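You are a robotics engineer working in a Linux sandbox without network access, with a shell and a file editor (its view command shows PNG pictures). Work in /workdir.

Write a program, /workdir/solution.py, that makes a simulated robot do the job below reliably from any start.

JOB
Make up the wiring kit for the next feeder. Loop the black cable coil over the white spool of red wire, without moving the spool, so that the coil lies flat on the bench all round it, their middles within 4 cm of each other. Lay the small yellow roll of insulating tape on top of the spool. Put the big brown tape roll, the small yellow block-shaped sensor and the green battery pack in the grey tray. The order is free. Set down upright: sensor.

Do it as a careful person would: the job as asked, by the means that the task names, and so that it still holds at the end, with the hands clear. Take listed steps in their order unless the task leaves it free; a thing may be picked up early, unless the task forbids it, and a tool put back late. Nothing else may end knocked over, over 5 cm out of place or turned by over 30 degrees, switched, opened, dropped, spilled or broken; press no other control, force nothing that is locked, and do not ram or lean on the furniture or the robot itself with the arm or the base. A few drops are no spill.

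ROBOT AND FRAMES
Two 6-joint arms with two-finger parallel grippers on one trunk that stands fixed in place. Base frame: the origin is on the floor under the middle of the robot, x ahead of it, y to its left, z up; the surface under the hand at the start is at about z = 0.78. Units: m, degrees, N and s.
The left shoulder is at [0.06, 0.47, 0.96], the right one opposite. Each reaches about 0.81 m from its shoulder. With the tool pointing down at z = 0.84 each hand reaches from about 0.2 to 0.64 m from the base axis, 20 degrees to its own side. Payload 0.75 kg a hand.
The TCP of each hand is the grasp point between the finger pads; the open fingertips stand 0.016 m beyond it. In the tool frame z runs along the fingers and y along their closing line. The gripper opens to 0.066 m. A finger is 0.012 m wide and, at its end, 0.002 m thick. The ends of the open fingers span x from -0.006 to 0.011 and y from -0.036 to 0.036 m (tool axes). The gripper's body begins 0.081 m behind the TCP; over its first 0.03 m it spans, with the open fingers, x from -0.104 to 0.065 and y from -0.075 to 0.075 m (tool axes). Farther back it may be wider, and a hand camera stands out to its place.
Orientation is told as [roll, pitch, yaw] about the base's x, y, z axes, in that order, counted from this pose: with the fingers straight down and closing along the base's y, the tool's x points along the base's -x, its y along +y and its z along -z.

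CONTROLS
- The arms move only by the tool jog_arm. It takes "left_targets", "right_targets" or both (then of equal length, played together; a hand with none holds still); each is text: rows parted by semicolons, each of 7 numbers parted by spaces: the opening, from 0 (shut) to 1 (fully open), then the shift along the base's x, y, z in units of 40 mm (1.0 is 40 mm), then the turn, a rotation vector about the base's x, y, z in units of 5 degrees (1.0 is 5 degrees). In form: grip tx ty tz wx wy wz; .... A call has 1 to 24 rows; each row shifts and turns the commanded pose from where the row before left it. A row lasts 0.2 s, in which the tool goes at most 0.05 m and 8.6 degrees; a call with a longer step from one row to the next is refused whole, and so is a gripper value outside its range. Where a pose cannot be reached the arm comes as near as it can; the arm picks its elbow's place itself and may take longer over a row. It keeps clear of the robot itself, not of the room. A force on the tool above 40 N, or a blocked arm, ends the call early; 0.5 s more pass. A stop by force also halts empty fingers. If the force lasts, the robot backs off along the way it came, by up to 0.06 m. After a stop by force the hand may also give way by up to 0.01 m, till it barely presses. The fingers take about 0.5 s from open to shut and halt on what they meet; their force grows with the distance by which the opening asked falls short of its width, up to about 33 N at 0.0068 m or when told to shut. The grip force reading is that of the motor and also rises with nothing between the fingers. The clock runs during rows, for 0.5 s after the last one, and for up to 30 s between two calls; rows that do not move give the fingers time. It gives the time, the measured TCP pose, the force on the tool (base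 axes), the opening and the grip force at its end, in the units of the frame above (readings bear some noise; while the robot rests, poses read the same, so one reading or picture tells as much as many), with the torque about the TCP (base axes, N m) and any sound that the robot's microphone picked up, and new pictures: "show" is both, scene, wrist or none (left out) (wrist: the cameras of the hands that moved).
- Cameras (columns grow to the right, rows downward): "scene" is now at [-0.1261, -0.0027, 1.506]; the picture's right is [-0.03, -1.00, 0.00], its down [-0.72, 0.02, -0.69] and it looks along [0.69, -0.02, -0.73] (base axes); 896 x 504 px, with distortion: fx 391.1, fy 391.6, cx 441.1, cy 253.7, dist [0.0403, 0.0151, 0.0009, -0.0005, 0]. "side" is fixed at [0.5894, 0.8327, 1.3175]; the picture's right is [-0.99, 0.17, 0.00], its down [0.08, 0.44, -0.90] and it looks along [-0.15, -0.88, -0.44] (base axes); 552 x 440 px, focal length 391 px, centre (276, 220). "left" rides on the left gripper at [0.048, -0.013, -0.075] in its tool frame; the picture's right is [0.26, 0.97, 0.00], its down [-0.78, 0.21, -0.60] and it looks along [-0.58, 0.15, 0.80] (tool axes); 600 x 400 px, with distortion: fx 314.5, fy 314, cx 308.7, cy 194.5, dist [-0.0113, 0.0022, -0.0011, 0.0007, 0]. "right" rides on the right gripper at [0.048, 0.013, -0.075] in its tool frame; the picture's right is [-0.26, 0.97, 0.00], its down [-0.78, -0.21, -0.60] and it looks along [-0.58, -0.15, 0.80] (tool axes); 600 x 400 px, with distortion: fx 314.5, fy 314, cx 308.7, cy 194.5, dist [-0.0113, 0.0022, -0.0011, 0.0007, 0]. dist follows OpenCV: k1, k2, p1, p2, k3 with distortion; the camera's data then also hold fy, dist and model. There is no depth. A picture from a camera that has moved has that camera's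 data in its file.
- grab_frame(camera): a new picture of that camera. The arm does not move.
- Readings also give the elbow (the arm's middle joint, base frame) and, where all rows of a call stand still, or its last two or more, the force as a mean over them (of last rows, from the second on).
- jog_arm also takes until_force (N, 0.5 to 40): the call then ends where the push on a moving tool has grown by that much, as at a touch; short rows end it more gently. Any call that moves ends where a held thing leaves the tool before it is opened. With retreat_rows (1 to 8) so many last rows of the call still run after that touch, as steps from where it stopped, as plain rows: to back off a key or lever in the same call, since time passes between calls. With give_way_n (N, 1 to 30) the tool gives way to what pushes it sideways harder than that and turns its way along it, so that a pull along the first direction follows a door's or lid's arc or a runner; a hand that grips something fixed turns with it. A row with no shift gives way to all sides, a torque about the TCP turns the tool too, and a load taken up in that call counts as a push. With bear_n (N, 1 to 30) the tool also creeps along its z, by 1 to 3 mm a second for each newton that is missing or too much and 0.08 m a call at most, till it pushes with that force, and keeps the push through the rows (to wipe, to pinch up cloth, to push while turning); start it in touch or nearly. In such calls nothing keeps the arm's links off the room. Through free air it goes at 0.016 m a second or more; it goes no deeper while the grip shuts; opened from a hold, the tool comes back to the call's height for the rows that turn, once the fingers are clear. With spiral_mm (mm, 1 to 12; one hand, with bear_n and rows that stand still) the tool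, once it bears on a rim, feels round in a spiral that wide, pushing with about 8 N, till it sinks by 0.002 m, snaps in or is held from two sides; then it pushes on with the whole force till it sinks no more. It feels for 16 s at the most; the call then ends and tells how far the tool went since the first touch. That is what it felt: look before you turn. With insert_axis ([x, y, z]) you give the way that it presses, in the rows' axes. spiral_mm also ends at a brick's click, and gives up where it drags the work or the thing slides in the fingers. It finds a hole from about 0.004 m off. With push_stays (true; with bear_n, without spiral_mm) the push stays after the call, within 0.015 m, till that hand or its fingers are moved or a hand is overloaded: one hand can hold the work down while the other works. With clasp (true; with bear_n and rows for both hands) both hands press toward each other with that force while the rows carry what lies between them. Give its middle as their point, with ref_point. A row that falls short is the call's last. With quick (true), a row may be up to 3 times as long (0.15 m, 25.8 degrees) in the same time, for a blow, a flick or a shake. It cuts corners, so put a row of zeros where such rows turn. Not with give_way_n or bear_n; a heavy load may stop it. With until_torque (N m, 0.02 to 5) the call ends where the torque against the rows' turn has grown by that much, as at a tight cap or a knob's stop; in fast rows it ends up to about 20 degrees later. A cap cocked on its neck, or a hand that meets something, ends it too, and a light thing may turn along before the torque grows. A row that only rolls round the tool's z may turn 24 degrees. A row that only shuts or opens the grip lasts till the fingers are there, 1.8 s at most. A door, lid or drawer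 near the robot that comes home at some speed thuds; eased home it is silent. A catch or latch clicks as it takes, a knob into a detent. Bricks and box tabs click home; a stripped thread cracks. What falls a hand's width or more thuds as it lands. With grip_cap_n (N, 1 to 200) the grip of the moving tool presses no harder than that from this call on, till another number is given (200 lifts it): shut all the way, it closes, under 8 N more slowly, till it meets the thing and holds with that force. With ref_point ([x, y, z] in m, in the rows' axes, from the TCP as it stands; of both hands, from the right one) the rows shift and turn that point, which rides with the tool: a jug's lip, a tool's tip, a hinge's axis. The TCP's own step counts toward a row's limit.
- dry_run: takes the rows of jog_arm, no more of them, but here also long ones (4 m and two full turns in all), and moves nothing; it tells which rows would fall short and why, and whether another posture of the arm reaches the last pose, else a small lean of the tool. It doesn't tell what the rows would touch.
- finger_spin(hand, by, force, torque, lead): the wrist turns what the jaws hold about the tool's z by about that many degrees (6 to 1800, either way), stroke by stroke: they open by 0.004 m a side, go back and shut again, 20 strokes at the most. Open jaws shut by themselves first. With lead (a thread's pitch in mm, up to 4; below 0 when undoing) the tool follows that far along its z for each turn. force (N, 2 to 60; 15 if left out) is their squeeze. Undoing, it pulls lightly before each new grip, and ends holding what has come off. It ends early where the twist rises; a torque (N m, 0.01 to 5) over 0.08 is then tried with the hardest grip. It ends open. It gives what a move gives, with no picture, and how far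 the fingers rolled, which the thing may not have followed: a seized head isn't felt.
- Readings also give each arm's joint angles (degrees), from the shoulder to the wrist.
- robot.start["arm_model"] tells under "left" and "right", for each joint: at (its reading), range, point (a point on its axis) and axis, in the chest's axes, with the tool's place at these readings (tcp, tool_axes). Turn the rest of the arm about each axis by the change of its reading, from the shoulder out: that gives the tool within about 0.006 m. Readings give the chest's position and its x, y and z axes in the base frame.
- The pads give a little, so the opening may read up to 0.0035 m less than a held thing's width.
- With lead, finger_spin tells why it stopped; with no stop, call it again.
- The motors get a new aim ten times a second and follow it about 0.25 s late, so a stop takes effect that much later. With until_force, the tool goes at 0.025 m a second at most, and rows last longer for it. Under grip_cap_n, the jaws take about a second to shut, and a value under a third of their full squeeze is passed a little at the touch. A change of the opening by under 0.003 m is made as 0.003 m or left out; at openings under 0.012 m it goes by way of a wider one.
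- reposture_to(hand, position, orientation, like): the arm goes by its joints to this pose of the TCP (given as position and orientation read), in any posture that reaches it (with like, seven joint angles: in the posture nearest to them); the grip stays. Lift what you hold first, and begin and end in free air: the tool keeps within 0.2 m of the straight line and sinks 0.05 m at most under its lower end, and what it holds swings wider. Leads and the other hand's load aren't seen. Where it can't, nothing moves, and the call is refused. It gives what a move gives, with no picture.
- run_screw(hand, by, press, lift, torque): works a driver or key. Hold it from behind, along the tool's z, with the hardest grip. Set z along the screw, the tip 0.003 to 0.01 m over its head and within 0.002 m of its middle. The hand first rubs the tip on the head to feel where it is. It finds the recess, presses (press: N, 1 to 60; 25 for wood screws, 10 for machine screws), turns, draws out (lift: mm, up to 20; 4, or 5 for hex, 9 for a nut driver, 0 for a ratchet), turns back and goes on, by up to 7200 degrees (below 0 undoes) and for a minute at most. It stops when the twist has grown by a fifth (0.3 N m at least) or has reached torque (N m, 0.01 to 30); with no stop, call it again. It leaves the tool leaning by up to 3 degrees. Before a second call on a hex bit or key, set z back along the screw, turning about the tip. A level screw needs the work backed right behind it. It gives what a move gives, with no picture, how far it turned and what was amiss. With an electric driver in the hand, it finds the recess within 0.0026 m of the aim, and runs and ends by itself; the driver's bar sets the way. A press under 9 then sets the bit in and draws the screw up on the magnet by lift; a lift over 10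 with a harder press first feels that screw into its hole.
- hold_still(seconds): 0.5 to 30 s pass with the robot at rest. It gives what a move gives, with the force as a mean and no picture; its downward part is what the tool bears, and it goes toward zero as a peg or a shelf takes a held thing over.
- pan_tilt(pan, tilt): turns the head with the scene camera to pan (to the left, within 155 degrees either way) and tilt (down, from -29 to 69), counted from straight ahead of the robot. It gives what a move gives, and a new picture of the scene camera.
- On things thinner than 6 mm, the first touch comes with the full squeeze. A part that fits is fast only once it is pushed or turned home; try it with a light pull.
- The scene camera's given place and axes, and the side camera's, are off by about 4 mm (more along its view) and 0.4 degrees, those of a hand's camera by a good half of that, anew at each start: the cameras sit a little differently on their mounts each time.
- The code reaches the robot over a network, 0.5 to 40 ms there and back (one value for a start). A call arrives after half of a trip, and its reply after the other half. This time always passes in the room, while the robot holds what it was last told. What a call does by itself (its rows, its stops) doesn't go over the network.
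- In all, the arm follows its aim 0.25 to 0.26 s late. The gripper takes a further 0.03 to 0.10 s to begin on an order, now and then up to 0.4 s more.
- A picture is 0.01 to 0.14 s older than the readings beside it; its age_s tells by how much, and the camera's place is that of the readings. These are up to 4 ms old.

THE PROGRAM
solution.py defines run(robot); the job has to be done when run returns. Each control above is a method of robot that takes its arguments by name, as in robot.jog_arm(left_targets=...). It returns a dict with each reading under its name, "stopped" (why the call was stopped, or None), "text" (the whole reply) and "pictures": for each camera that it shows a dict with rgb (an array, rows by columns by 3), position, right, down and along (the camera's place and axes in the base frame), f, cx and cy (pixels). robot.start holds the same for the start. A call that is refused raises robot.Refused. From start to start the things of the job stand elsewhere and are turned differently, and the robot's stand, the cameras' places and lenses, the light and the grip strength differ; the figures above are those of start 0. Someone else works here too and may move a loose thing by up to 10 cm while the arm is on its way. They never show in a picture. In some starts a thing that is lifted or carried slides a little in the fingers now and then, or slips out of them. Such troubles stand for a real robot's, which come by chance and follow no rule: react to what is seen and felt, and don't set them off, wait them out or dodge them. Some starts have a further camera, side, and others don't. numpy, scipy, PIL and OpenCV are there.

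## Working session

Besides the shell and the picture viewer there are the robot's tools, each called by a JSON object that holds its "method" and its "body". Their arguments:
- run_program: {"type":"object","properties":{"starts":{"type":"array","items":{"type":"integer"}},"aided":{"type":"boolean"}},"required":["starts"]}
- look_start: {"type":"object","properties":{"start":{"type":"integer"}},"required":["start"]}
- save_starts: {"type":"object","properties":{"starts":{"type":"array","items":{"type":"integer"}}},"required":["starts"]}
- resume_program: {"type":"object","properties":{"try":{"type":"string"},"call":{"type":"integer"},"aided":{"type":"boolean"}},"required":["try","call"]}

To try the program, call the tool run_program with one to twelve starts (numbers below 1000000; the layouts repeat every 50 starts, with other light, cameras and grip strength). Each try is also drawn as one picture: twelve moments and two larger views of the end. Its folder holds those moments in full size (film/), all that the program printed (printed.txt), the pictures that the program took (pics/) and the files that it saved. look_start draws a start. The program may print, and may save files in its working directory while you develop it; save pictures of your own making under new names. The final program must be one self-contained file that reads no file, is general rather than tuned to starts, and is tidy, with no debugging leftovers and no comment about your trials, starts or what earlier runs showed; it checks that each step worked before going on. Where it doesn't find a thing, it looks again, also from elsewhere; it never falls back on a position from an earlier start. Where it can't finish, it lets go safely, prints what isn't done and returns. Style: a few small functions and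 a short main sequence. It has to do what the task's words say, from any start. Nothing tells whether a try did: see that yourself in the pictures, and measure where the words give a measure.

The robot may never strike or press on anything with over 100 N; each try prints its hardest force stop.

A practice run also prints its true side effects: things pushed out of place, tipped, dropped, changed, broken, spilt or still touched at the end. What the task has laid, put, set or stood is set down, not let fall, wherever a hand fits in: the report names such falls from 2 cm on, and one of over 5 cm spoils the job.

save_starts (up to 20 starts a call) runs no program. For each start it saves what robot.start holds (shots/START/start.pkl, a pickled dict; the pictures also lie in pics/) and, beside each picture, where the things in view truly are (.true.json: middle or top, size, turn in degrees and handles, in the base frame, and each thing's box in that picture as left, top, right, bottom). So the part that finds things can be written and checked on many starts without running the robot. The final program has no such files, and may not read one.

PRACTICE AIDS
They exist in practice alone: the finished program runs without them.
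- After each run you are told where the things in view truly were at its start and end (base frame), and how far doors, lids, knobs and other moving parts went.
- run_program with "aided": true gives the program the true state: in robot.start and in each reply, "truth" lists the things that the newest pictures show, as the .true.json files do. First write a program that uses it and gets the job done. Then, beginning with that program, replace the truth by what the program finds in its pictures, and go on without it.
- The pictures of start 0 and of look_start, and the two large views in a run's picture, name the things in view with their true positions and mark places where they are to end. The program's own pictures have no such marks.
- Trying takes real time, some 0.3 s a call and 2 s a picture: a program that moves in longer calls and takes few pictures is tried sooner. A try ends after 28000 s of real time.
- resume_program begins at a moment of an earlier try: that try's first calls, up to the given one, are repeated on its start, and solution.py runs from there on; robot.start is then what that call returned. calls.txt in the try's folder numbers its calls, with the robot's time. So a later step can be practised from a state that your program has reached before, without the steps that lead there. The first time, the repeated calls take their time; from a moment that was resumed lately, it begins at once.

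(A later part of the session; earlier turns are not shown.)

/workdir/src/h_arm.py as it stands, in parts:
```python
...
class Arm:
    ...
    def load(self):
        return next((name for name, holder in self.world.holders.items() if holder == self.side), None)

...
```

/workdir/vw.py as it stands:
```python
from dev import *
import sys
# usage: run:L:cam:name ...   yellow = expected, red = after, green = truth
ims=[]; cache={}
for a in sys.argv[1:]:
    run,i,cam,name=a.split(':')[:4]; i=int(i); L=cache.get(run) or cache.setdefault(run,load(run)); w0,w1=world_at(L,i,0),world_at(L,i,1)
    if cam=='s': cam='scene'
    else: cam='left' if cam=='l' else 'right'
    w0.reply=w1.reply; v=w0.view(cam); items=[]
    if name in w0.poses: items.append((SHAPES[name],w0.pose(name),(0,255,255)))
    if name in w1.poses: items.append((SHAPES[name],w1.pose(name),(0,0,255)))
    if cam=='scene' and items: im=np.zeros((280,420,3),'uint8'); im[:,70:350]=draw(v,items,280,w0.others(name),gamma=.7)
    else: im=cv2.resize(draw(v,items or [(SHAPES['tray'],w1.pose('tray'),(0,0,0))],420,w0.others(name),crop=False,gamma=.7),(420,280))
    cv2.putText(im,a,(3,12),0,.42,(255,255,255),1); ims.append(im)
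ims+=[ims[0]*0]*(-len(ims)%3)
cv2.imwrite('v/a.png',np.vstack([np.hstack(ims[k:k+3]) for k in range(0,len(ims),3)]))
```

{"method": "run_program", "body": {"starts": [4,9,10,12,13,14,15,16,17,18], "aided": true}}

```text
start 4: the program ran to its end; ended at 419 s after 212 calls; force stops 3, the hardest at 40 N; side effects: none; picture: runs/015_start4/film.png
truly, at the start (base frame, m): tied cable coil middle [0.45, -0.32, 0.805], turned -180.0 degrees; assembly bench near end top [0.65, -0.15, 0.78], turned -180.0 degrees; insulating tape middle [0.435, -0.147, 0.789], turned -147.0 degrees; wire spool middle [0.602, -0.07, 0.812], turned -180.0 degrees; tape roll middle [0.38, 0.199, 0.804], turned 72.0 degrees; parts tray top [0.6, 0.147, 0.784], turned -107.0 degrees; new photo sensor middle [0.393, 0.291, 0.797], turned 15.0 degrees; driver battery middle [0.523, 0.458, 0.804], turned -83.0 degrees; parts tray middle [0.6, 0.147, 0.795], turned -107.0 degrees
truly, at the end (base frame, m): tied cable coil middle [0.599, -0.073, 0.805], turned -105.0 degrees; assembly bench near end top [0.65, -0.15, 0.78], turned -180.0 degrees; insulating tape middle [0.605, -0.07, 0.853], turned -125.0 degrees; wire spool middle [0.602, -0.07, 0.812], turned -180.0 degrees; tape roll middle [0.587, 0.125, 0.807], turned 76.0 degrees; parts tray top [0.598, 0.162, 0.784], turned -102.0 degrees; new photo sensor middle [0.568, 0.222, 0.8], turned 77.0 degrees; driver battery middle [0.627, 0.215, 0.807], turned 163.0 degrees; test feeder plug middle [0.45, -0.55, 0.828], turned -180.0 degrees; rubber stamp middle [0.45, 0.5, 0.819], turned -180.0 degrees; ink pad middle [0.41, 0.67, 0.788], turned -180.0 degrees; test feeder outfeed shaft middle [0.504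, -0.777, 0.896], turned to 0.0 degrees (shut 0.0, open 360.0); test feeder outfeed shaft middle [0.539, -0.777, 0.913], turned to 0.0 degrees (shut 0.0, open 360.0); test feeder outfeed shaft middle [0.576, -0.777, 0.931], turned to 0.0 degrees (shut 0.0, open 360.0); test feeder gate knob middle [0.601, -0.808, 1.138], turned to 90.0 degrees (shut 0.0, open 180.0); test feeder outfeed shaft middle [0.611, -0.777, 0.949], turned to 0.0 degrees (shut 0.0, open 360.0)
truly, parts that move: test feeder outfeed shaft turns from 0 (shut) to 360 (open) degrees: 0 at the start, 0 to 0 on the way, 0 at the end; test feeder outfeed shaft turns from 0 (shut) to 360 (open) degrees: 0 at the start, 0 to 0 on the way, 0 at the end; test feeder gate knob turns from 0 (shut) to 180 (open) degrees: 90 at the start, 90 to 90 on the way, 90 at the end; test feeder gate slides from 0 (shut) to 8 (open) mm: 3.7 at the start, 3.7 to 3.7 on the way, 3.7 at the end; test feeder outfeed shaft turns from 0 (shut) to 360 (open) degrees: 0 at the start, 0 to 0 on the way, 0 at the end; test feeder outfeed shaft turns from 0 (shut) to 360 (open) degrees: 0 at the start, 0 to 0 on the way, 0 at the end; test feeder outfeed shaft turns from 0 (shut) to 360 (open) degrees: 0 at the start, 0 to 0 on the way, 0 at the end; test feeder outfeed shaft turns from 0 (shut) to 360 (open) degrees: 0 at the start, 0 to 0 on the way, 0 at the end

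start 9: the program ran to its end; ended at 463 s after 235 calls; force stops 0; side effects: none; picture: runs/015_start9/film.png
truly, at the start (base frame, m): tied cable coil middle [0.348, -0.386, 0.805], turned -88.0 degrees; assembly bench near end top [0.65, -0.2, 0.78], turned -180.0 degrees; insulating tape middle [0.434, -0.194, 0.789], turned -176.0 degrees; wire spool middle [0.375, -0.062, 0.812], turned -180.0 degrees; tape roll middle [0.299, 0.208, 0.804], turned 177.0 degrees; parts tray top [0.649, 0.127, 0.784], turned -92.0 degrees; new photo sensor middle [0.267, 0.307, 0.797], turned -144.0 degrees; driver battery middle [0.409, 0.319, 0.804], turned 154.0 degrees; rubber stamp middle [0.45, 0.45, 0.819], turned -180.0 degrees; parts tray middle [0.649, 0.127, 0.795], turned -92.0 degrees
truly, at the end (base frame, m): tied cable coil middle [0.375, -0.064, 0.805], turned -30.0 degrees; assembly bench near end top [0.65, -0.2, 0.78], turned -180.0 degrees; insulating tape middle [0.377, -0.061, 0.853], turned -166.0 degrees; wire spool middle [0.375, -0.062, 0.812], turned -180.0 degrees; tape roll middle [0.622, 0.103, 0.807], turned 111.0 degrees; parts tray top [0.631, 0.138, 0.784], turned -96.0 degrees; new photo sensor middle [0.595, 0.195, 0.8], turned 84.0 degrees; driver battery middle [0.653, 0.187, 0.807], turned -39.0 degrees; test feeder plug middle [0.45, -0.6, 0.828], turned -180.0 degrees; rubber stamp middle [0.45, 0.45, 0.819], turned -180.0 degrees; ink pad middle [0.41, 0.62, 0.788], turned -180.0 degrees; test feeder outfeed shaft middle [0.504, -0.827, 0.896], turned to 0.0 degrees (shut 0.0, open 360.0); test feeder outfeed shaft middle [0.539, -0.827, 0.913], turned to 0.0 degrees (shut 0.0, open 360.0); test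 feeder outfeed shaft middle [0.576, -0.827, 0.931], turned to 0.0 degrees (shut 0.0, open 360.0); test feeder outfeed shaft middle [0.611, -0.827, 0.949], turned to 0.0 degrees (shut 0.0, open 360.0); test feeder gate middle [0.624, -0.827, 1.171], slid to 0.0037 (shut 0.0, open 0.008)
truly, parts that move: test feeder outfeed shaft turns from 0 (shut) to 360 (open) degrees: 0 at the start, 0 to 0 on the way, 0 at the end; test feeder outfeed shaft turns from 0 (shut) to 360 (open) degrees: 0 at the start, 0 to 0 on the way, 0 at the end; test feeder gate knob turns from 0 (shut) to 180 (open) degrees: 90 at the start, 90 to 90 on the way, 90 at the end; test feeder gate slides from 0 (shut) to 8 (open) mm: 3.7 at the start, 3.7 to 3.7 on the way, 3.7 at the end; test feeder outfeed shaft turns from 0 (shut) to 360 (open) degrees: 0 at the start, 0 to 0 on the way, 0 at the end; test feeder outfeed shaft turns from 0 (shut) to 360 (open) degrees: 0 at the start, 0 to 0 on the way, 0 at the end

start 10: the program ran to its end; ended at 252 s after 135 calls; force stops 0; side effects: tape is still touched; picture: runs/015_start10/film.png
truly, at the start (base frame, m): tied cable coil middle [0.4, -0.42, 0.805], turned -180.0 degrees; assembly bench near end top [0.6, -0.25, 0.78], turned -180.0 degrees; insulating tape middle [0.368, -0.238, 0.789], turned 25.0 degrees; wire spool middle [0.495, -0.209, 0.812], turned -180.0 degrees; tape roll middle [0.381, 0.056, 0.804], turned 86.0 degrees; parts tray top [0.577, 0.023, 0.784], turned -132.0 degrees; new photo sensor middle [0.277, 0.169, 0.797], turned -128.0 degrees; driver battery middle [0.3, 0.296, 0.804], turned 50.0 degrees; parts tray middle [0.577, 0.023, 0.795], turned -132.0 degrees; rubber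 stamp middle [0.4, 0.4, 0.819], turned -180.0 degrees; pliers middle [0.649, 0.308, 0.788], turned 180.0 degrees
truly, at the end (base frame, m): tied cable coil middle [0.493, -0.211, 0.805], turned -151.0 degrees; assembly bench near end top [0.6, -0.25, 0.78], turned -180.0 degrees; insulating tape middle [0.495, -0.208, 0.853], turned 30.0 degrees; wire spool middle [0.495, -0.209, 0.812], turned -180.0 degrees; tape roll middle [0.335, 0.099, 1.256], turned 82.0 degrees; parts tray top [0.577, 0.023, 0.784], turned -132.0 degrees; new photo sensor middle [0.277, 0.169, 0.797], turned -128.0 degrees; driver battery middle [0.3, 0.296, 0.804], turned 50.0 degrees; test feeder plug middle [0.4, -0.65, 0.828], turned -180.0 degrees; test feeder outfeed shaft middle [0.454, -0.877, 0.896], turned to 0.0 degrees (shut 0.0, open 360.0); test feeder outfeed shaft middle [0.489, -0.877, 0.913], turned to 0.0 degrees (shut 0.0, open 360.0); test feeder outfeed shaft middle [0.526, -0.877, 0.931], turned to 0.0 degrees (shut 0.0, open 360.0); test feeder outfeed shaft middle [0.561, -0.877, 0.949], turned to 0.0 degrees (shut 0.0, open 360.0); test feeder gate middle [0.574, -0.877, 1.171], slid to 0.0037 (shut 0.0, open 0.008); test feeder cord middle [0.644, -0.627, 0.79]; test feeder outfeed shaft middle [0.597, -0.877, 0.967], turned to 0.0 degrees (shut 0.0, open 360.0)
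truly, parts that move: test feeder outfeed shaft turns from 0 (shut) to 360 (open) degrees: 0 at the start, 0 to 0 on the way, 0 at the end; test feeder outfeed shaft turns from 0 (shut) to 360 (open) degrees: 0 at the start, 0 to 0 on the way, 0 at the end; test feeder gate slides from 0 (shut) to 8 (open) mm: 3.7 at the start, 3.7 to 3.7 on the way, 3.7 at the end; test feeder outfeed shaft turns from 0 (shut) to 360 (open) degrees: 0 at the start, 0 to 0 on the way, 0 at the end; test feeder gate knob turns from 0 (shut) to 180 (open) degrees: 90 at the start, 90 to 90 on the way, 90 at the end; test feeder outfeed shaft turns from 0 (shut) to 360 (open) degrees: 0 at the start, 0 to 0 on the way, 0 at the end; test feeder outfeed shaft turns from 0 (shut) to 360 (open) degrees: 0 at the start, 0 to 0 on the way, 0 at the end

start 12: the program ran to its end; ended at 415 s after 209 calls; force stops 0; side effects: none; picture: runs/015_start12/film.png
truly, at the start (base frame, m): tied cable coil middle [0.451, -0.371, 0.805], turned 7.0 degrees; assembly bench near end top [0.6, -0.2, 0.78], turned 180.0 degrees; insulating tape middle [0.271, -0.125, 0.789], turned -103.0 degrees; wire spool middle [0.461, -0.17, 0.812], turned 180.0 degrees; tape roll middle [0.349, 0.123, 0.804], turned -67.0 degrees; parts tray top [0.608, 0.023, 0.784], turned -9.0 degrees; new photo sensor middle [0.301, 0.303, 0.797], turned 57.0 degrees; driver battery middle [0.451, 0.294, 0.804], turned 140.0 degrees; parts tray middle [0.608, 0.023, 0.795], turned -9.0 degrees; rubber stamp middle [0.4, 0.45, 0.819], turned 180.0 degrees
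truly, at the end (base frame, m): tied cable coil middle [0.459, -0.171, 0.805], turned 20.0 degrees; assembly bench near end top [0.6, -0.2, 0.78], turned 180.0 degrees; insulating tape middle [0.462, -0.17, 0.853], turned -118.0 degrees; wire spool middle [0.461, -0.17, 0.812], turned 180.0 degrees; tape roll middle [0.606, 0.053, 0.807], turned 14.0 degrees; parts tray top [0.569, 0.042, 0.784], turned 7.0 degrees; new photo sensor middle [0.512, 0.079, 0.8], turned -173.0 degrees; driver battery middle [0.516, 0.024, 0.807], turned 123.0 degrees; test feeder plug middle [0.4, -0.6, 0.828], turned 180.0 degrees; rubber stamp middle [0.4, 0.45, 0.819], turned 180.0 degrees; ink pad middle [0.36, 0.62, 0.788], turned 180.0 degrees; test feeder outfeed shaft middle [0.454, -0.827, 0.896], turned to 0.0 degrees (shut 0.0, open 360.0); test feeder outfeed shaft middle [0.489, -0.827, 0.913], turned to 0.0 degrees (shut 0.0, open 360.0); test feeder outfeed shaft middle [0.525, -0.827, 0.931], turned to 0.0 degrees (shut 0.0, open 360.0); test feeder outfeed shaft middle [0.561, -0.827, 0.949], turned to 0.0 degrees (shut 0.0, open 360.0); test feeder gate middle [0.574, -0.827, 1.171], slid to 0.0037 (shut 0.0, open 0.008)
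truly, parts that move: test feeder outfeed shaft turns from 0 (shut) to 360 (open) degrees: 0 at the start, 0 to 0 on the way, 0 at the end; test feeder outfeed shaft turns from 0 (shut) to 360 (open) degrees: 0 at the start, 0 to 0 on the way, 0 at the end; test feeder gate knob turns from 0 (shut) to 180 (open) degrees: 90 at the start, 90 to 90 on the way, 90 at the end; test feeder gate slides from 0 (shut) to 8 (open) mm: 3.7 at the start, 3.7 to 3.7 on the way, 3.7 at the end; test feeder outfeed shaft turns from 0 (shut) to 360 (open) degrees: 0 at the start, 0 to 0 on the way, 0 at the end; test feeder outfeed shaft turns from 0 (shut) to 360 (open) degrees: 0 at the start, 0 to 0 on the way, 0 at the end; test feeder outfeed shaft turns from 0 (shut) to 360 (open) degrees: 0 at the start, 0 to 0 on the way, 0 at the end

start 13: the program ran to its end; ended at 370 s after 186 calls; force stops 0; side effects: none; picture: runs/015_start13/film.png
truly, at the start (base frame, m): tied cable coil middle [0.489, -0.367, 0.805], turned 3.0 degrees; assembly bench near end top [0.6, -0.2, 0.78], turned 180.0 degrees; insulating tape middle [0.304, -0.066, 0.789], turned 105.0 degrees; wire spool middle [0.477, -0.16, 0.812], turned 180.0 degrees; tape roll middle [0.417, 0.037, 0.804], turned -103.0 degrees; parts tray top [0.585, 0.142, 0.784], turned 96.0 degrees; new photo sensor middle [0.274, 0.178, 0.797], turned -175.0 degrees; driver battery middle [0.373, 0.263, 0.804], turned 126.0 degrees; parts tray middle [0.585, 0.142, 0.795], turned 96.0 degrees; rubber stamp middle [0.4, 0.45, 0.819], turned 180.0 degrees
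truly, at the end (base frame, m): tied cable coil middle [0.476, -0.162, 0.805], turned 32.0 degrees; assembly bench near end top [0.6, -0.2, 0.78], turned 180.0 degrees; insulating tape middle [0.478, -0.159, 0.853], turned 90.0 degrees; wire spool middle [0.477, -0.16, 0.812], turned 180.0 degrees; tape roll middle [0.585, 0.105, 0.807], turned -72.0 degrees; parts tray top [0.585, 0.142, 0.784], turned 96.0 degrees; new photo sensor middle [0.538, 0.19, 0.8], turned -84.0 degrees; driver battery middle [0.593, 0.198, 0.807], turned 178.0 degrees; test feeder plug middle [0.4, -0.6, 0.828], turned 180.0 degrees; rubber stamp middle [0.4, 0.45, 0.819], turned 180.0 degrees; ink pad middle [0.36, 0.62, 0.788], turned 180.0 degrees; test feeder outfeed shaft middle [0.454, -0.827, 0.896], turned to 0.0 degrees (shut 0.0, open 360.0); test feeder outfeed shaft middle [0.489, -0.827, 0.913], turned to 0.0 degrees (shut 0.0, open 360.0); test feeder outfeed shaft middle [0.525, -0.827, 0.931], turned to 0.0 degrees (shut 0.0, open 360.0); test feeder outfeed shaft middle [0.561, -0.827, 0.949], turned to 0.0 degrees (shut 0.0, open 360.0); test feeder gate middle [0.574, -0.827, 1.171], slid to 0.0037 (shut 0.0, open 0.008)
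truly, parts that move: test feeder outfeed shaft turns from 0 (shut) to 360 (open) degrees: 0 at the start, 0 to 0 on the way, 0 at the end; test feeder gate slides from 0 (shut) to 8 (open) mm: 3.7 at the start, 3.7 to 3.7 on the way, 3.7 at the end; test feeder gate knob turns from 0 (shut) to 180 (open) degrees: 90 at the start, 90 to 90 on the way, 90 at the end; test feeder outfeed shaft turns from 0 (shut) to 360 (open) degrees: 0 at the start, 0 to 0 on the way, 0 at the end; test feeder outfeed shaft turns from 0 (shut) to 360 (open) degrees: 0 at the start, 0 to 0 on the way, 0 at the end; test feeder outfeed shaft turns from 0 (shut) to 360 (open) degrees: 0 at the start, 0 to 0 on the way, 0 at the end; test feeder outfeed shaft turns from 0 (shut) to 360 (open) degrees: 0 at the start, 0 to 0 on the way, 0 at the end

start 14: the program ran to its end; ended at 371 s after 188 calls; force stops 0; side effects: none; picture: runs/015_start14/film.png
truly, at the start (base frame, m): tied cable coil middle [0.352, -0.325, 0.805], turned -3.0 degrees; assembly bench near end top [0.65, -0.2, 0.78], turned 180.0 degrees; insulating tape middle [0.361, -0.139, 0.789], turned 2.0 degrees; wire spool middle [0.463, -0.12, 0.812], turned 180.0 degrees; tape roll middle [0.423, 0.128, 0.804], turned -19.0 degrees; parts tray top [0.632, 0.176, 0.784], turned -50.0 degrees; new photo sensor middle [0.454, 0.238, 0.797], turned -119.0 degrees; driver battery middle [0.446, 0.349, 0.804], turned -1.0 degrees
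truly, at the end (base frame, m): tied cable coil middle [0.465, -0.126, 0.805], turned -54.0 degrees; assembly bench near end top [0.65, -0.2, 0.78], turned 180.0 degrees; insulating tape middle [0.462, -0.12, 0.853], turned 0.0 degrees; wire spool middle [0.463, -0.12, 0.812], turned 180.0 degrees; tape roll middle [0.652, 0.141, 0.807], turned -29.0 degrees; parts tray top [0.632, 0.176, 0.784], turned -50.0 degrees; new photo sensor middle [0.567, 0.197, 0.8], turned -80.0 degrees; driver battery middle [0.618, 0.231, 0.807], turned -45.0 degrees; test feeder plug middle [0.45, -0.6, 0.828], turned 180.0 degrees; ink pad middle [0.41, 0.62, 0.788], turned 180.0 degrees; rubber stamp middle [0.45, 0.45, 0.819], turned 180.0 degrees; test feeder outfeed shaft middle [0.504, -0.827, 0.896], turned to 0.0 degrees (shut 0.0, open 360.0); test feeder outfeed shaft middle [0.539, -0.827, 0.913], turned to 0.0 degrees (shut 0.0, open 360.0); test feeder outfeed shaft middle [0.575, -0.827, 0.931], turned to 0.0 degrees (shut 0.0, open 360.0); test feeder outfeed shaft middle [0.611, -0.827, 0.949], turned to 0.0 degrees (shut 0.0, open 360.0); test feeder gate knob middle [0.6, -0.858, 1.138], turned to 90.0 degrees (shut 0.0, open 180.0)
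truly, parts that move: test feeder outfeed shaft turns from 0 (shut) to 360 (open) degrees: 0 at the start, 0 to 0 on the way, 0 at the end; test feeder outfeed shaft turns from 0 (shut) to 360 (open) degrees: 0 at the start, 0 to 0 on the way, 0 at the end; test feeder gate knob turns from 0 (shut) to 180 (open) degrees: 90 at the start, 90 to 90 on the way, 90 at the end; test feeder gate slides from 0 (shut) to 8 (open) mm: 3.7 at the start, 3.7 to 3.7 on the way, 3.7 at the end; test feeder outfeed shaft turns from 0 (shut) to 360 (open) degrees: 0 at the start, 0 to 0 on the way, 0 at the end; test feeder outfeed shaft turns from 0 (shut) to 360 (open) degrees: 0 at the start, 0 to 0 on the way, 0 at the end; test feeder outfeed shaft turns from 0 (shut) to 360 (open) degrees: 0 at the start, 0 to 0 on the way, 0 at the end

start 15: the program ran to its end; ended at 357 s after 186 calls; force stops 0; side effects: none; picture: runs/015_start15/film.png
truly, at the start (base frame, m): tied cable coil middle [0.503, -0.284, 0.805], turned -175.0 degrees; assembly bench near end top [0.65, -0.15, 0.78], turned 180.0 degrees; insulating tape middle [0.336, -0.064, 0.789], turned 133.0 degrees; wire spool middle [0.472, -0.091, 0.812], turned 180.0 degrees; tape roll middle [0.378, 0.201, 0.804], turned -47.0 degrees; parts tray top [0.609, 0.208, 0.784], turned -23.0 degrees; new photo sensor middle [0.296, 0.422, 0.797], turned 10.0 degrees; driver battery middle [0.43, 0.334, 0.804], turned 170.0 degrees; parts tray middle [0.609, 0.208, 0.795], turned -23.0 degrees; rubber stamp middle [0.45, 0.5, 0.819], turned 180.0 degrees; pliers middle [0.699, 0.407, 0.788], turned 180.0 degrees
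truly, at the end (base frame, m): tied cable coil middle [0.472, -0.094, 0.805], turned -154.0 degrees; assembly bench near end top [0.65, -0.15, 0.78], turned 180.0 degrees; insulating tape middle [0.473, -0.091, 0.853], turned 121.0 degrees; wire spool middle [0.472, -0.091, 0.812], turned 180.0 degrees; tape roll middle [0.641, 0.19, 0.807], turned -53.0 degrees; parts tray top [0.609, 0.208, 0.784], turned -23.0 degrees; new photo sensor middle [0.569, 0.263, 0.8], turned 22.0 degrees; driver battery middle [0.552, 0.206, 0.807], turned 169.0 degrees; test feeder plug middle [0.45, -0.55, 0.828], turned 180.0 degrees; rubber stamp middle [0.45, 0.5, 0.819], turned 180.0 degrees; ink pad middle [0.41, 0.67, 0.788], turned 180.0 degrees; test feeder outfeed shaft middle [0.504, -0.777, 0.896], turned to 0.0 degrees (shut 0.0, open 360.0); test feeder outfeed shaft middle [0.539, -0.777, 0.913], turned to 0.0 degrees (shut 0.0, open 360.0); test feeder outfeed shaft middle [0.575, -0.777, 0.931], turned to 0.0 degrees (shut 0.0, open 360.0); test feeder gate knob middle [0.6, -0.808, 1.138], turned to 90.0 degrees (shut 0.0, open 180.0); test feeder outfeed shaft middle [0.611, -0.777, 0.949], turned to 0.0 degrees (shut 0.0, open 360.0)
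truly, parts that move: test feeder outfeed shaft turns from 0 (shut) to 360 (open) degrees: 0 at the start, 0 to 0 on the way, 0 at the end; test feeder outfeed shaft turns from 0 (shut) to 360 (open) degrees: 0 at the start, 0 to 0 on the way, 0 at the end; test feeder outfeed shaft turns from 0 (shut) to 360 (open) degrees: 0 at the start, 0 to 0 on the way, 0 at the end; test feeder gate knob turns from 0 (shut) to 180 (open) degrees: 90 at the start, 90 to 90 on the way, 90 at the end; test feeder outfeed shaft turns from 0 (shut) to 360 (open) degrees: 0 at the start, 0 to 0 on the way, 0 at the end; test feeder outfeed shaft turns from 0 (shut) to 360 (open) degrees: 0 at the start, 0 to 0 on the way, 0 at the end; test feeder gate slides from 0 (shut) to 8 (open) mm: 3.7 at the start, 3.7 to 3.7 on the way, 3.7 at the end; test feeder outfeed shaft turns from 0 (shut) to 360 (open) degrees: 0 at the start, 0 to 0 on the way, 0 at the end

start 16: the program ran to its end; ended at 557 s after 293 calls; force stops 0; side effects: new sensor is still touched; picture: runs/015_start16/film.png
truly, at the start (base frame, m): tied cable coil middle [0.436, -0.285, 0.805], turned -1.0 degrees; assembly bench near end top [0.6, -0.2, 0.78], turned 180.0 degrees; insulating tape middle [0.251, -0.259, 0.789], turned 123.0 degrees; wire spool middle [0.54, -0.086, 0.812], turned 180.0 degrees; tape roll middle [0.285, 0.115, 0.804], turned -165.0 degrees; parts tray top [0.589, 0.144, 0.784], turned -176.0 degrees; new photo sensor middle [0.255, 0.298, 0.797], turned -160.0 degrees; driver battery middle [0.385, 0.225, 0.804], turned 91.0 degrees; rubber stamp middle [0.4, 0.45, 0.819], turned 180.0 degrees; parts tray middle [0.589, 0.144, 0.795], turned -176.0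 degrees
truly, at the end (base frame, m): tied cable coil middle [0.539, -0.091, 0.805], turned -77.0 degrees; assembly bench near end top [0.6, -0.2, 0.78], turned 180.0 degrees; insulating tape middle [0.541, -0.092, 0.853], turned 141.0 degrees; wire spool middle [0.54, -0.086, 0.812], turned 180.0 degrees; tape roll middle [0.621, 0.152, 0.807], turned -118.0 degrees; parts tray top [0.589, 0.144, 0.784], turned -176.0 degrees; new photo sensor middle [0.529, 0.182, 0.808], turned -177.0 degrees; driver battery middle [0.385, 0.225, 0.804], turned 91.0 degrees; parts tray middle [0.589, 0.144, 0.795], turned -176.0 degrees; pliers middle [0.649, 0.357, 0.788], turned 180.0 degrees; test feeder plug middle [0.4, -0.6, 0.828], turned 180.0 degrees; spanner middle [0.8, 0.25, 0.784], turned -150.0 degrees; rubber stamp middle [0.4, 0.45, 0.819], turned 180.0 degrees; test record pad middle [0.62, 0.5, 0.783], turned 180.0 degrees; test feeder outfeed shaft middle [0.454, -0.827, 0.896], turned to 0.0 degrees (shut 0.0, open 360.0); test feeder outfeed shaft middle [0.489, -0.827, 0.913], turned to 0.0 degrees (shut 0.0, open 360.0)
truly, parts that move: test feeder outfeed shaft turns from 0 (shut) to 360 (open) degrees: 0 at the start, 0 to 0 on the way, 0 at the end; test feeder gate slides from 0 (shut) to 8 (open) mm: 3.7 at the start, 3.7 to 3.7 on the way, 3.7 at the end; test feeder outfeed shaft turns from 0 (shut) to 360 (open) degrees: 0 at the start, 0 to 0 on the way, 0 at the end; test feeder outfeed shaft turns from 0 (shut) to 360 (open) degrees: 0 at the start, 0 to 0 on the way, 0 at the end; test feeder outfeed shaft turns from 0 (shut) to 360 (open) degrees: 0 at the start, 0 to 0 on the way, 0 at the end; test feeder outfeed shaft turns from 0 (shut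) to 360 (open) degrees: 0 at the start, 0 to 0 on the way, 0 at the end

start 17: the program ran to its end; ended at 380 s after 191 calls; force stops 0; side effects: none; picture: runs/015_start17/film.png
truly, at the start (base frame, m): tied cable coil middle [0.486, -0.386, 0.805], turned -89.0 degrees; assembly bench near end top [0.65, -0.2, 0.78], turned -180.0 degrees; insulating tape middle [0.361, -0.059, 0.789], turned -88.0 degrees; wire spool middle [0.472, -0.105, 0.812], turned -180.0 degrees; tape roll middle [0.339, 0.215, 0.804], turned -13.0 degrees; parts tray top [0.546, 0.102, 0.784], turned 56.0 degrees; new photo sensor middle [0.362, 0.322, 0.797], turned 90.0 degrees; driver battery middle [0.448, 0.277, 0.804], turned 90.0 degrees; parts tray middle [0.546, 0.102, 0.795], turned 56.0 degrees; rubber stamp middle [0.45, 0.45, 0.819], turned -180.0 degrees
truly, at the end (base frame, m): tied cable coil middle [0.469, -0.107, 0.805], turned -109.0 degrees; assembly bench near end top [0.65, -0.2, 0.78], turned -180.0 degrees; insulating tape middle [0.473, -0.103, 0.853], turned -87.0 degrees; wire spool middle [0.472, -0.105, 0.812], turned -180.0 degrees; tape roll middle [0.528, 0.085, 0.807], turned -26.0 degrees; parts tray top [0.55, 0.116, 0.784], turned 60.0 degrees; new photo sensor middle [0.54, 0.183, 0.8], turned 60.0 degrees; driver battery middle [0.591, 0.154, 0.807], turned 120.0 degrees; test feeder plug middle [0.45, -0.6, 0.828], turned -180.0 degrees; ink pad middle [0.41, 0.62, 0.788], turned -180.0 degrees; rubber stamp middle [0.45, 0.45, 0.819], turned -180.0 degrees; test feeder outfeed shaft middle [0.504, -0.827, 0.896], turned to 0.0 degrees (shut 0.0, open 360.0); test feeder outfeed shaft middle [0.539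, -0.827, 0.913], turned to 0.0 degrees (shut 0.0, open 360.0); test feeder outfeed shaft middle [0.576, -0.827, 0.931], turned to 0.0 degrees (shut 0.0, open 360.0); test feeder outfeed shaft middle [0.611, -0.827, 0.949], turned to 0.0 degrees (shut 0.0, open 360.0); test feeder gate knob middle [0.601, -0.858, 1.138], turned to 90.0 degrees (shut 0.0, open 180.0)
truly, parts that move: test feeder outfeed shaft turns from 0 (shut) to 360 (open) degrees: 0 at the start, 0 to 0 on the way, 0 at the end; test feeder outfeed shaft turns from 0 (shut) to 360 (open) degrees: 0 at the start, 0 to 0 on the way, 0 at the end; test feeder gate knob turns from 0 (shut) to 180 (open) degrees: 90 at the start, 90 to 90 on the way, 90 at the end; test feeder gate slides from 0 (shut) to 8 (open) mm: 3.7 at the start, 3.7 to 3.7 on the way, 3.7 at the end; test feeder outfeed shaft turns from 0 (shut) to 360 (open) degrees: 0 at the start, 0 to 0 on the way, 0 at the end; test feeder outfeed shaft turns from 0 (shut) to 360 (open) degrees: 0 at the start, 0 to 0 on the way, 0 at the end; test feeder outfeed shaft turns from 0 (shut) to 360 (open) degrees: 0 at the start, 0 to 0 on the way, 0 at the end; test feeder outfeed shaft turns from 0 (shut) to 360 (open) degrees: 0 at the start, 0 to 0 on the way, 0 at the end

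start 18: the program ran to its end; ended at 410 s after 209 calls; force stops 0; side effects: none; picture: runs/015_start18/film.png
truly, at the start (base frame, m): tied cable coil middle [0.377, -0.369, 0.805], turned 92.0 degrees; assembly bench near end top [0.6, -0.2, 0.78], turned 180.0 degrees; insulating tape middle [0.324, -0.156, 0.789], turned 35.0 degrees; wire spool middle [0.451, -0.183, 0.812], turned 180.0 degrees; tape roll middle [0.323, 0.034, 0.804], turned 141.0 degrees; parts tray top [0.566, 0.116, 0.784], turned 134.0 degrees; new photo sensor middle [0.361, 0.24, 0.797], turned -2.0 degrees; driver battery middle [0.313, 0.417, 0.804], turned -98.0 degrees; parts tray middle [0.566, 0.116, 0.795], turned 134.0 degrees; rubber stamp middle [0.4, 0.45, 0.819], turned 180.0 degrees
truly, at the end (base frame, m): tied cable coil middle [0.452, -0.188, 0.805], turned 137.0 degrees; assembly bench near end top [0.6, -0.2, 0.78], turned 180.0 degrees; insulating tape middle [0.452, -0.183, 0.853], turned 17.0 degrees; wire spool middle [0.451, -0.183, 0.812], turned 180.0 degrees; tape roll middle [0.586, 0.086, 0.807], turned 139.0 degrees; parts tray top [0.566, 0.116, 0.784], turned 134.0 degrees; new photo sensor middle [0.496, 0.127, 0.8], turned -47.0 degrees; driver battery middle [0.539, 0.166, 0.807], turned -147.0 degrees; test feeder plug middle [0.4, -0.6, 0.828], turned 180.0 degrees; rubber stamp middle [0.4, 0.45, 0.819], turned 180.0 degrees; ink pad middle [0.36, 0.62, 0.788], turned 180.0 degrees; test feeder outfeed shaft middle [0.454, -0.827, 0.896], turned to 0.0 degrees (shut 0.0, open 360.0); test feeder outfeed shaft middle [0.489, -0.827, 0.913], turned to 0.0 degrees (shut 0.0, open 360.0); test feeder outfeed shaft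 middle [0.525, -0.827, 0.931], turned to 0.0 degrees (shut 0.0, open 360.0); test feeder outfeed shaft middle [0.561, -0.827, 0.949], turned to 0.0 degrees (shut 0.0, open 360.0); test feeder gate middle [0.574, -0.827, 1.171], slid to 0.0037 (shut 0.0, open 0.008)
truly, parts that move: test feeder outfeed shaft turns from 0 (shut) to 360 (open) degrees: 0 at the start, 0 to 0 on the way, 0 at the end; test feeder gate slides from 0 (shut) to 8 (open) mm: 3.7 at the start, 3.7 to 3.7 on the way, 3.7 at the end; test feeder gate knob turns from 0 (shut) to 180 (open) degrees: 90 at the start, 90 to 90 on the way, 90 at the end; test feeder outfeed shaft turns from 0 (shut) to 360 (open) degrees: 0 at the start, 0 to 0 on the way, 0 at the end; test feeder outfeed shaft turns from 0 (shut) to 360 (open) degrees: 0 at the start, 0 to 0 on the way, 0 at the end; test feeder outfeed shaft turns from 0 (shut) to 360 (open) degrees: 0 at the start, 0 to 0 on the way, 0 at the end; test feeder outfeed shaft turns from 0 (shut) to 360 (open) degrees: 0 at the start, 0 to 0 on the way, 0 at the end; test feeder outfeed shaft turns from 0 (shut) to 360 (open) degrees: 0 at the start, 0 to 0 on the way, 0 at the end
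```

```bash
cd /workdir; python3 sm.py 015_start4 015_start10 015_start16 | cut -c1-1500; python3 sm.py 015_start9 015_start1[234578] | grep -E "==|moved|gone|!!|miss|<the" | cut -c1-420
```

```text
== 015_start4 
  tray l0.3 t10 w0.0023 down[ low0.0 t0.3] 
  tape r3.6 t42 L6:tape@r:moved0.42/0.7e(-1,8,0) <the tape is not where it was (moved)> 
  tape r3.5 t42 w0.0153 down[e(-2,4,-3 tilt 0/1) low-2.7 t0.5] 
  coil r3.6 t-0 w0.0473 !! 81 (right hand): the force on the tool passed its limit at 40 N !! 85 (right hand): the force on the tool passed its limit at 40 N !! 89 (right hand): the force on the tool passed its limit at 40 N sag8 down[e(-1,5,-2) low-0.3 t0.5] 
  roll l1.7 t20 w0.0117 down[e(-2,6,0 tilt 0/1) low-1.5 t0.2] 
  sensor l0.4 t8 w0.0387 down[e(-4,5,0,1d tilt 0/2) low-0.5 t0.7] 
  battery l1.5 t23 w0.0445 down[e(0,4,-1,0d tilt 1/2) low-1.6 t1.5] <not done: []> <cpu 94 calls 212 looks 49>
== 015_start10 
  tape r1.5 t-0 w0.0136 down[e(1,3,0 tilt 1/2) low1.1 t0.2] 
  coil r2.6 t-0 w0.0504 sag8 down[e(-5,3,0 tilt 0/1) low1.2 t0.5] 
  roll l2.7 t35 w0.014 <there is no way to set the roll down> <there is no way to set the roll down> <there is no way to set the roll down> <there is no way to set the roll down> <there is no way to set the roll down> <there is no way to set the roll down> <there is no way to set the roll down> <there is no way to set the roll down> <there is no way to set the roll down> <there is no way to set the roll down> <there is no way to set the roll down> <there is no way to set the roll down> <not done: ['roll', 'sensor', 'battery']> <cpu 66 calls 135 looks 33>
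== 015_start16 
  tape r3.0 t20 w0.0139 down[e(-2,5,1 tilt 0/1) low0.8 t0.5] 
  coil r2.4 t-0 w0.0465 sag8 down[e(-1,3,1 tilt 1/5) low-3.4 t1.4] 
  roll l2.1 t28 w0.013 {c101 miss -0.8 0.9 -6.3} down[e(1,-1,0) low-1.2 t0.2] 
  sensor l0.6 t7 w0.0387 L33:sens@l*:gone0.24/0.7e(-1,0,1,1d tilt 0/2) <the sensor is not where it was (gone)> {c153 miss 1.2 -1. 6.1} L37:sens@l*:gone0.23/0.7e(-1,1,2,2d tilt 0/2) <the sensor is not where it was (gone)> L42:sens@l*:gone0.21/0.7e(-1,2,2,1d tilt 0/5) <the sensor is not where it was (gone)> L46:sens@l*:gone0.23/0.7e(0,1,2,1d tilt 0/2) <the sensor is not where it was (gone)> L50:sens@l*:gone0.23/0.7e(-1,1,2,1d tilt 0/2) <the sensor is not where it was (gone)> L54:sens@l*:gone0.22/0.7e(-1,0,3,2d tilt 0/2) <the sensor is not where it was (gone)> L58:sens@l*:gone0.23/0.7e(-1,1,2,1d tilt 1/2) <the sensor is not where it was (gone)> L62:sens@l*:gone0.23/0.7e(-1,0,3,1d tilt 1/2) <the sensor is not where it was (gone)> L66:sens@l*:gone0.22/0.7e(-1,1,3,1d tilt 1/1) <the sensor is not where it was (gone)> L70:sens@l*:gone0.22/0.7e(-1,0,2,1d tilt 1/1) <the sensor is not where it was (gone)> L74:sens@l*:gone0.23/0.7e(-1,0,2,2d tilt 1/1) <the sensor is not where it was (gone)> <not done: ['sensor', 'battery']> <cpu 163 calls 293 looks 75>
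== 015_start9 
  tape r1.5 t-0 L6:tape@r:gone0.94/0.1e(-59,-39,1) <the tape is not where it was (gone)> L7:tape@s:found0.77/1.0e(2,1,1) 
  coil r2.7 t8 w0.0504 L19:coil@s*:moved0.53/0.3e(-4,0,-5 tilt 13/25) <the coil did not get over its place> sag26 down[e(1,-2,-3 tilt 0/3) low-4.3 t0.8] 
== 015_start12 
  coil r2.7 t-0 w0.05 L16:coil@s*:moved0.68/0.5e(-3,-3,1 tilt 8/12) sag15 down[e(-1,-1,0 tilt 1/5) low-2.4 t0.9] 
  sensor l1.7 t22 L30:sens@s:moved0.76/1.0e(0,1,1,-0d) <the sensor is not where it was (moved)> 
== 015_start13 
  coil r2.7 t8 w0.0499 L12:coil@s*:moved0.66/0.7e(-1,2,-2 tilt 10/10) sag15 down[e(0,2,-3 tilt 1/1) low-1.4 t0.6] 
== 015_start14 
  coil r2.7 t-8 w0.0487 L12:coil@s*:moved0.68/0.9e(2,-2,-1 tilt 8/13) sag17 down[e(2,-2,0 tilt 0/3) low1.2 t1.0] 
  battery l2.2 t23 L34:batt@s:moved0.55/0.8e(-1,1,0,2d) <the battery is not where it was (moved)> 
== 015_start15 
  coil r2.6 t8 w0.0486 L12:coil@s*:moved0.73/0.6e(0,-3,-4 tilt 10/11) sag16 down[e(0,-1,-4 tilt 1/1) low-3.5 t0.8] 
== 015_start17 
  coil r2.7 t8 w0.0504 L16:coil@s*:moved0.66/0.8e(-1,-6,2 tilt 6/9) sag15 down[e(-2,-2,0 tilt 0/1) low2.0 t0.4] 
== 015_start18 
  coil r2.5 t-8 w0.0474 L12:coil@s*:moved0.75/0.6e(-5,1,-2 tilt 6/7) sag13 down[e(-6,1,-1 tilt 1/2) low1.2 t0.6] 
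  roll l1.9 t28 L18:roll@s:gone0.02/0.5e(-27,-58,0) L18:roll@l:moved0.84/0.8e(0,-2,0) <the roll is not where it was (moved)> 
  sensor l1.0 t8 w0.0389 L33:sens@l*:gone0.24/0.7e(0,-3,0,0d tilt 0/1) <the sensor is not where it was (gone)> L37:sens@l*:gone0.23/0.7e(0,-3,0,0d tilt 0/1) <the sensor is not where it was (gone)> down[e(1,-3,0,0d tilt 0/1) low-0.9 t0.7] 
```

```bash
cd /workdir; export OMP_NUM_THREADS=1; python3 vw.py 015_start16:30:l:sensor 015_start16:32:l:sensor 015_start16:33:l:sensor 015_start18:33:l:sensor 015_start13:26:l:sensor 015_start10:22:l:roll; grep -A12 "PLAN roll" runs/015_start10/out.txt | cut -c1-250 | sed 's/ spoo@s[^ ]* coil@s[^ ]*//'; grep -B6 -A3 "!! 81" runs/015_start4/out.txt | cut -c1-200
```

```text
PLAN roll left cost 2.7 tilt 35 w 0.013 q [-38.  26.  47. -19.  37.  32.] goal [0.594 0.054 0.784]
  L18 c78 t161 l roll@s:0.80/1.0 tape@s:0.65/1.0 tray@s:0.62/1.0 stam@s:0.70/1.0 batt@s:0.66/1.0 sens@s:0.54/1.0 roll@l:0.84/0.9e(-1,3,0)
  L19 c80 t165 l roll@s:0.82/0.5 tape@s:0.65/1.0 tray@s:0.59/0.8 stam@s:0.70/1.0 batt@s:0.66/1.0 sens@s:0.55/1.0 roll@l:0.86/0.8e(-1,3,0)
    move c83 tol 0.002 miss [-0.5  2.2 -2.6] [0.5 0.2 0.4] F [-10.2, 11.1, 5.5]
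  L20 c84 t172 l roll@s:0.75/0.4 tape@s:0.66/1.0 tray@s:0.57/0.8 stam@s:0.68/0.8 batt@s:0.67/1.0 sens@s:0.55/0.5 roll@l:0.56/0.5e(-2,3,0)
    shut c86 width 0.014 32.6
  L21 c89 t181 l tape@s:0.66/1.0 tray@s:0.55/0.5 stam@s:0.68/1.0 batt@s:0.68/1.0 sens@s:0.54/1.0 roll@l*:0.80/0.3e(-2,3,0 tilt 6/6)
there is no way to set the roll down
  L22 c93 t188 l tape@s:0.65/1.0 tray@s:0.56/0.5 stam@s:0.67/1.0 batt@s:0.67/1.0 sens@s:0.56/1.0 roll@l*:0.85/0.3e(-2,2,0 tilt 7/7)
there is no way to set the roll down
  L23 c97 t194 l tape@s:0.65/1.0 tray@s:0.56/0.6 stam@s:0.68/1.0 batt@s:0.67/1.0 sens@s:0.55/1.0 roll@l*:0.84/0.3e(-2,2,-1 tilt 7/7)
there is no way to set the roll down
  L24 c101 t200 l tape@s:0.65/1.0 tray@s:0.55/0.5 stam@s:0.70/1.0 batt@s:0.67/1.0 sens@s:0.55/1.0 roll@l*:0.82/0.3e(-2,1,0 tilt 7/7)
PLAN coil right cost 3.6 tilt -0 w 0.050 q [  35.   28.   48.    2.   63. -100.] goal [ 0.599 -0.07   0.78 ]
  L15 c70 t146 r spoo@s:0.63/0.9 coil@s:0.84/0.4 roll@s:0.68/1.0 tape@s:0.70/1.0 tray@s:0.57/1.0 stam@s:0.75/1.0 batt@s:0.55/1.0 sens@s:0.65/1.0 coil@r:0.44/0.8e(1,3,-1)
  L16 c72 t150 r spoo@s:0.63/0.9 coil@s:0.94/0.2 roll@s:0.68/1.0 tape@s:0.70/1.0 tray@s:0.58/1.0 stam@s:0.75/1.0 batt@s:0.56/1.0 sens@s:0.65/1.0 coil@r:0.40/0.8e(1,4,-1)
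  L17 c75 t156 r spoo@s:0.63/0.9 roll@s:0.68/1.0 tape@s:0.69/1.0 tray@s:0.57/1.0 stam@s:0.74/1.0 batt@s:0.56/1.0 sens@s:0.65/1.0 coil@r:0.45/0.8e(1,5,-1)
    shut c76 width 0.0473 32.6
  L18 c79 t164 r spoo@s:0.63/0.9 roll@s:0.68/1.0 tape@s:0.69/1.0 tray@s:0.57/1.0 stam@s:0.74/1.0 batt@s:0.56/1.0 sens@s:0.66/1.0
    !! 81 stopped in row 3 (right hand): the force on the tool passed its limit at 40 N (the readings are from after the stop); the commanded pose is now the measured one []
the right arm stopped: stopped in row 3 (right hand): the force on the tool passed its limit at 40 N (the readings are from after the stop); the commanded pose is now the measured one
    !! 85 stopped in row 4 (right hand): the force on the tool passed its limit at 40 N (the readings are from after the stop); the commanded pose is now the measured one []
the right arm stopped: stopped in row 4 (right hand): the force on the tool passed its limit at 40 N (the readings are from after the stop); the commanded pose is now the measured one
```

View /workdir/v/a.png

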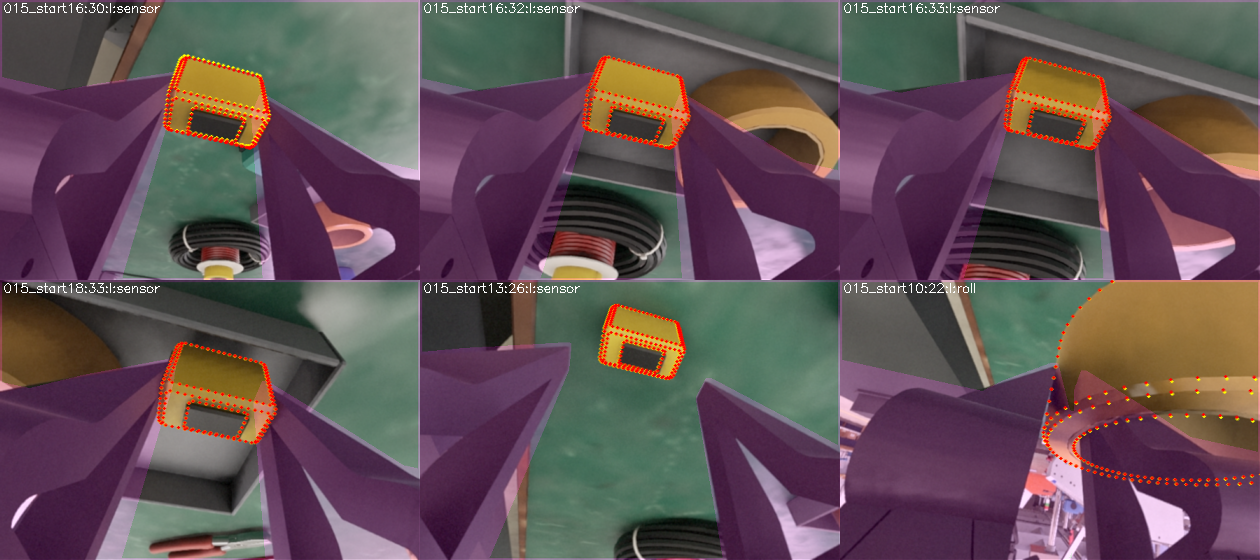

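```bash
cd /workdir; python3 - <<'E'
import pickle,numpy as np
np.set_printoptions(precision=0,suppress=True,linewidth=200)
for t in pickle.load(open('runs/015_start4/trace.pkl','rb')):
    if 75<=t[0]<=99: print(t[0],t[1][0],t[2],(t[3]-t[2]).round(1).tolist(),np.array(t[4]),t[6],t[7])
E
```

```text
75 r [ 37.  60. 106. -11.  41. -15.] [0.5, -1.6, 0.2, -2.5, -1.6, 2.5] [2. 1. 6.] 0.066 False
76 r [ 37.  60. 107. -11.  40. -15.] [0.6, -1.6, 0.0, -2.3, -1.3, 2.5] [ 4.  4. 10.] 0.0473 False
77 r [ 36.  62. 105. -10.  46. -16.] [0.7, 1.4, -0.5, -2.5, -1.2, 2.4] [  1.   1. -16.] 0.0473 False
78 r [ 36.  72.  98.  -9.  62. -19.] [0.7, 1.6, -0.3, -1.9, -1.3, 1.7] [  2.   0. -16.] 0.0473 False
79 r [ 36.  72.  98.  -9.  62. -19.] [0.7, 1.5, -0.2, -1.9, -1.3, 1.7] [  2.   1. -15.] 0.0473 False
80 r [ 36.  32.  35.  -0.  82. -98.] [-0.1, 1.8, 2.6, -0.2, -4.0, -0.4] [-26. -19.  -8.] 0.0473 False
81 r [  35.   33.   39.    1.   78. -101.] [-0.1, 5.2, 2.4, 0.1, -4.0, -0.1] [ 8.  4. -0.] 0.0473 True
82 l [ 19. 101.  98.  -3.  90.  10.] [-0.9, 0.1, 0.5, 1.0, -0.8, -0.7] [ 1.  0. -1.] 0.0658 False
83 r [  35.   33.   39.    1.   78. -101.] [0.0, 0.0, -0.1, -0.1, 0.0, 0.0] [ 5.  3. -0.] 0.0473 False
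84 r [  35.   33.   34.    1.   84. -101.] [0.0, 1.9, 0.7, -0.1, -0.6, 0.2] [-10.  -8. -13.] 0.0473 False
85 r [  35.   32.   36.    1.   84. -101.] [-0.0, 3.9, 1.0, -0.0, -0.2, 0.2] [5. 3. 0.] 0.0473 True
86 l [ 19. 101.  98.  -3.  90.  10.] [-0.9, 0.1, 0.5, 1.0, -0.8, -0.7] [ 0.  1. -1.] 0.0658 False
87 r [  35.   32.   36.    1.   84. -101.] [-0.0, 0.0, -0.1, 0.0, -0.0, -0.0] [-0.  0. -1.] 0.0473 False
88 r [  35.   33.   35.    1.   88. -101.] [0.0, 3.2, 0.6, -0.0, -0.5, 0.1] [  2.   2. -14.] 0.0473 False
89 r [  35.   33.   36.    1.   88. -101.] [0.1, 5.3, 1.3, -0.0, -1.0, 0.2] [ 5.  3. -1.] 0.0473 True
90 l [ 19. 101.  98.  -3.  90.  10.] [-0.9, 0.1, 0.5, 1.0, -0.8, -0.7] [ 2.  0. -1.] 0.0658 False
91 r [  35.   33.   36.    1.   88. -101.] [0.0, -0.1, -0.3, 0.0, 0.1, 0.0] [ 2.  2. -1.] 0.0473 False
92 r [  35.   34.   35.    1.   92. -101.] [0.0, 3.2, 0.3, 0.0, -0.3, 0.1] [  6.   5. -13.] 0.0473 False
93 r [  35.   36.   35.    1.   92. -101.] [0.0, 3.6, 1.3, 0.0, -1.1, 0.3] [  1.   1. -14.] 0.0473 False
94 r [  35.   36.   35.    1.   92. -101.] [0.0, 3.7, 1.5, 0.0, -1.3, 0.2] [  2.   2. -13.] 0.0473 False
95 r [  35.   36.   39.    1.   78. -100.] [0.0, 0.8, 0.4, 0.1, -0.7, 0.2] [ 7.  4. -1.] 0.0473 False
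96 r [  35.   35.   39.    1.   78. -100.] [0.0, -0.1, -0.5, 0.2, -0.5, 0.1] [-22. -17.  -7.] 0.0473 False
97 r [  35.   35.   39.    1.   78. -100.] [-0.0, -0.5, -0.7, 0.1, 0.2, 0.0] [-12.  -9.  -4.] 0.0473 False
98 r [  35.   35.   39.    1.   78. -100.] [-0.0, -0.5, -0.7, 0.1, 0.2, 0.0] [-11.  -9.  -3.] 0.0473 False
99 r [  35.   35.   39.    1.   78. -100.] [-0.1, -0.4, -0.7, 0.0, 0.5, -0.1] [-4. -3. -4.] 0.0473 False
```

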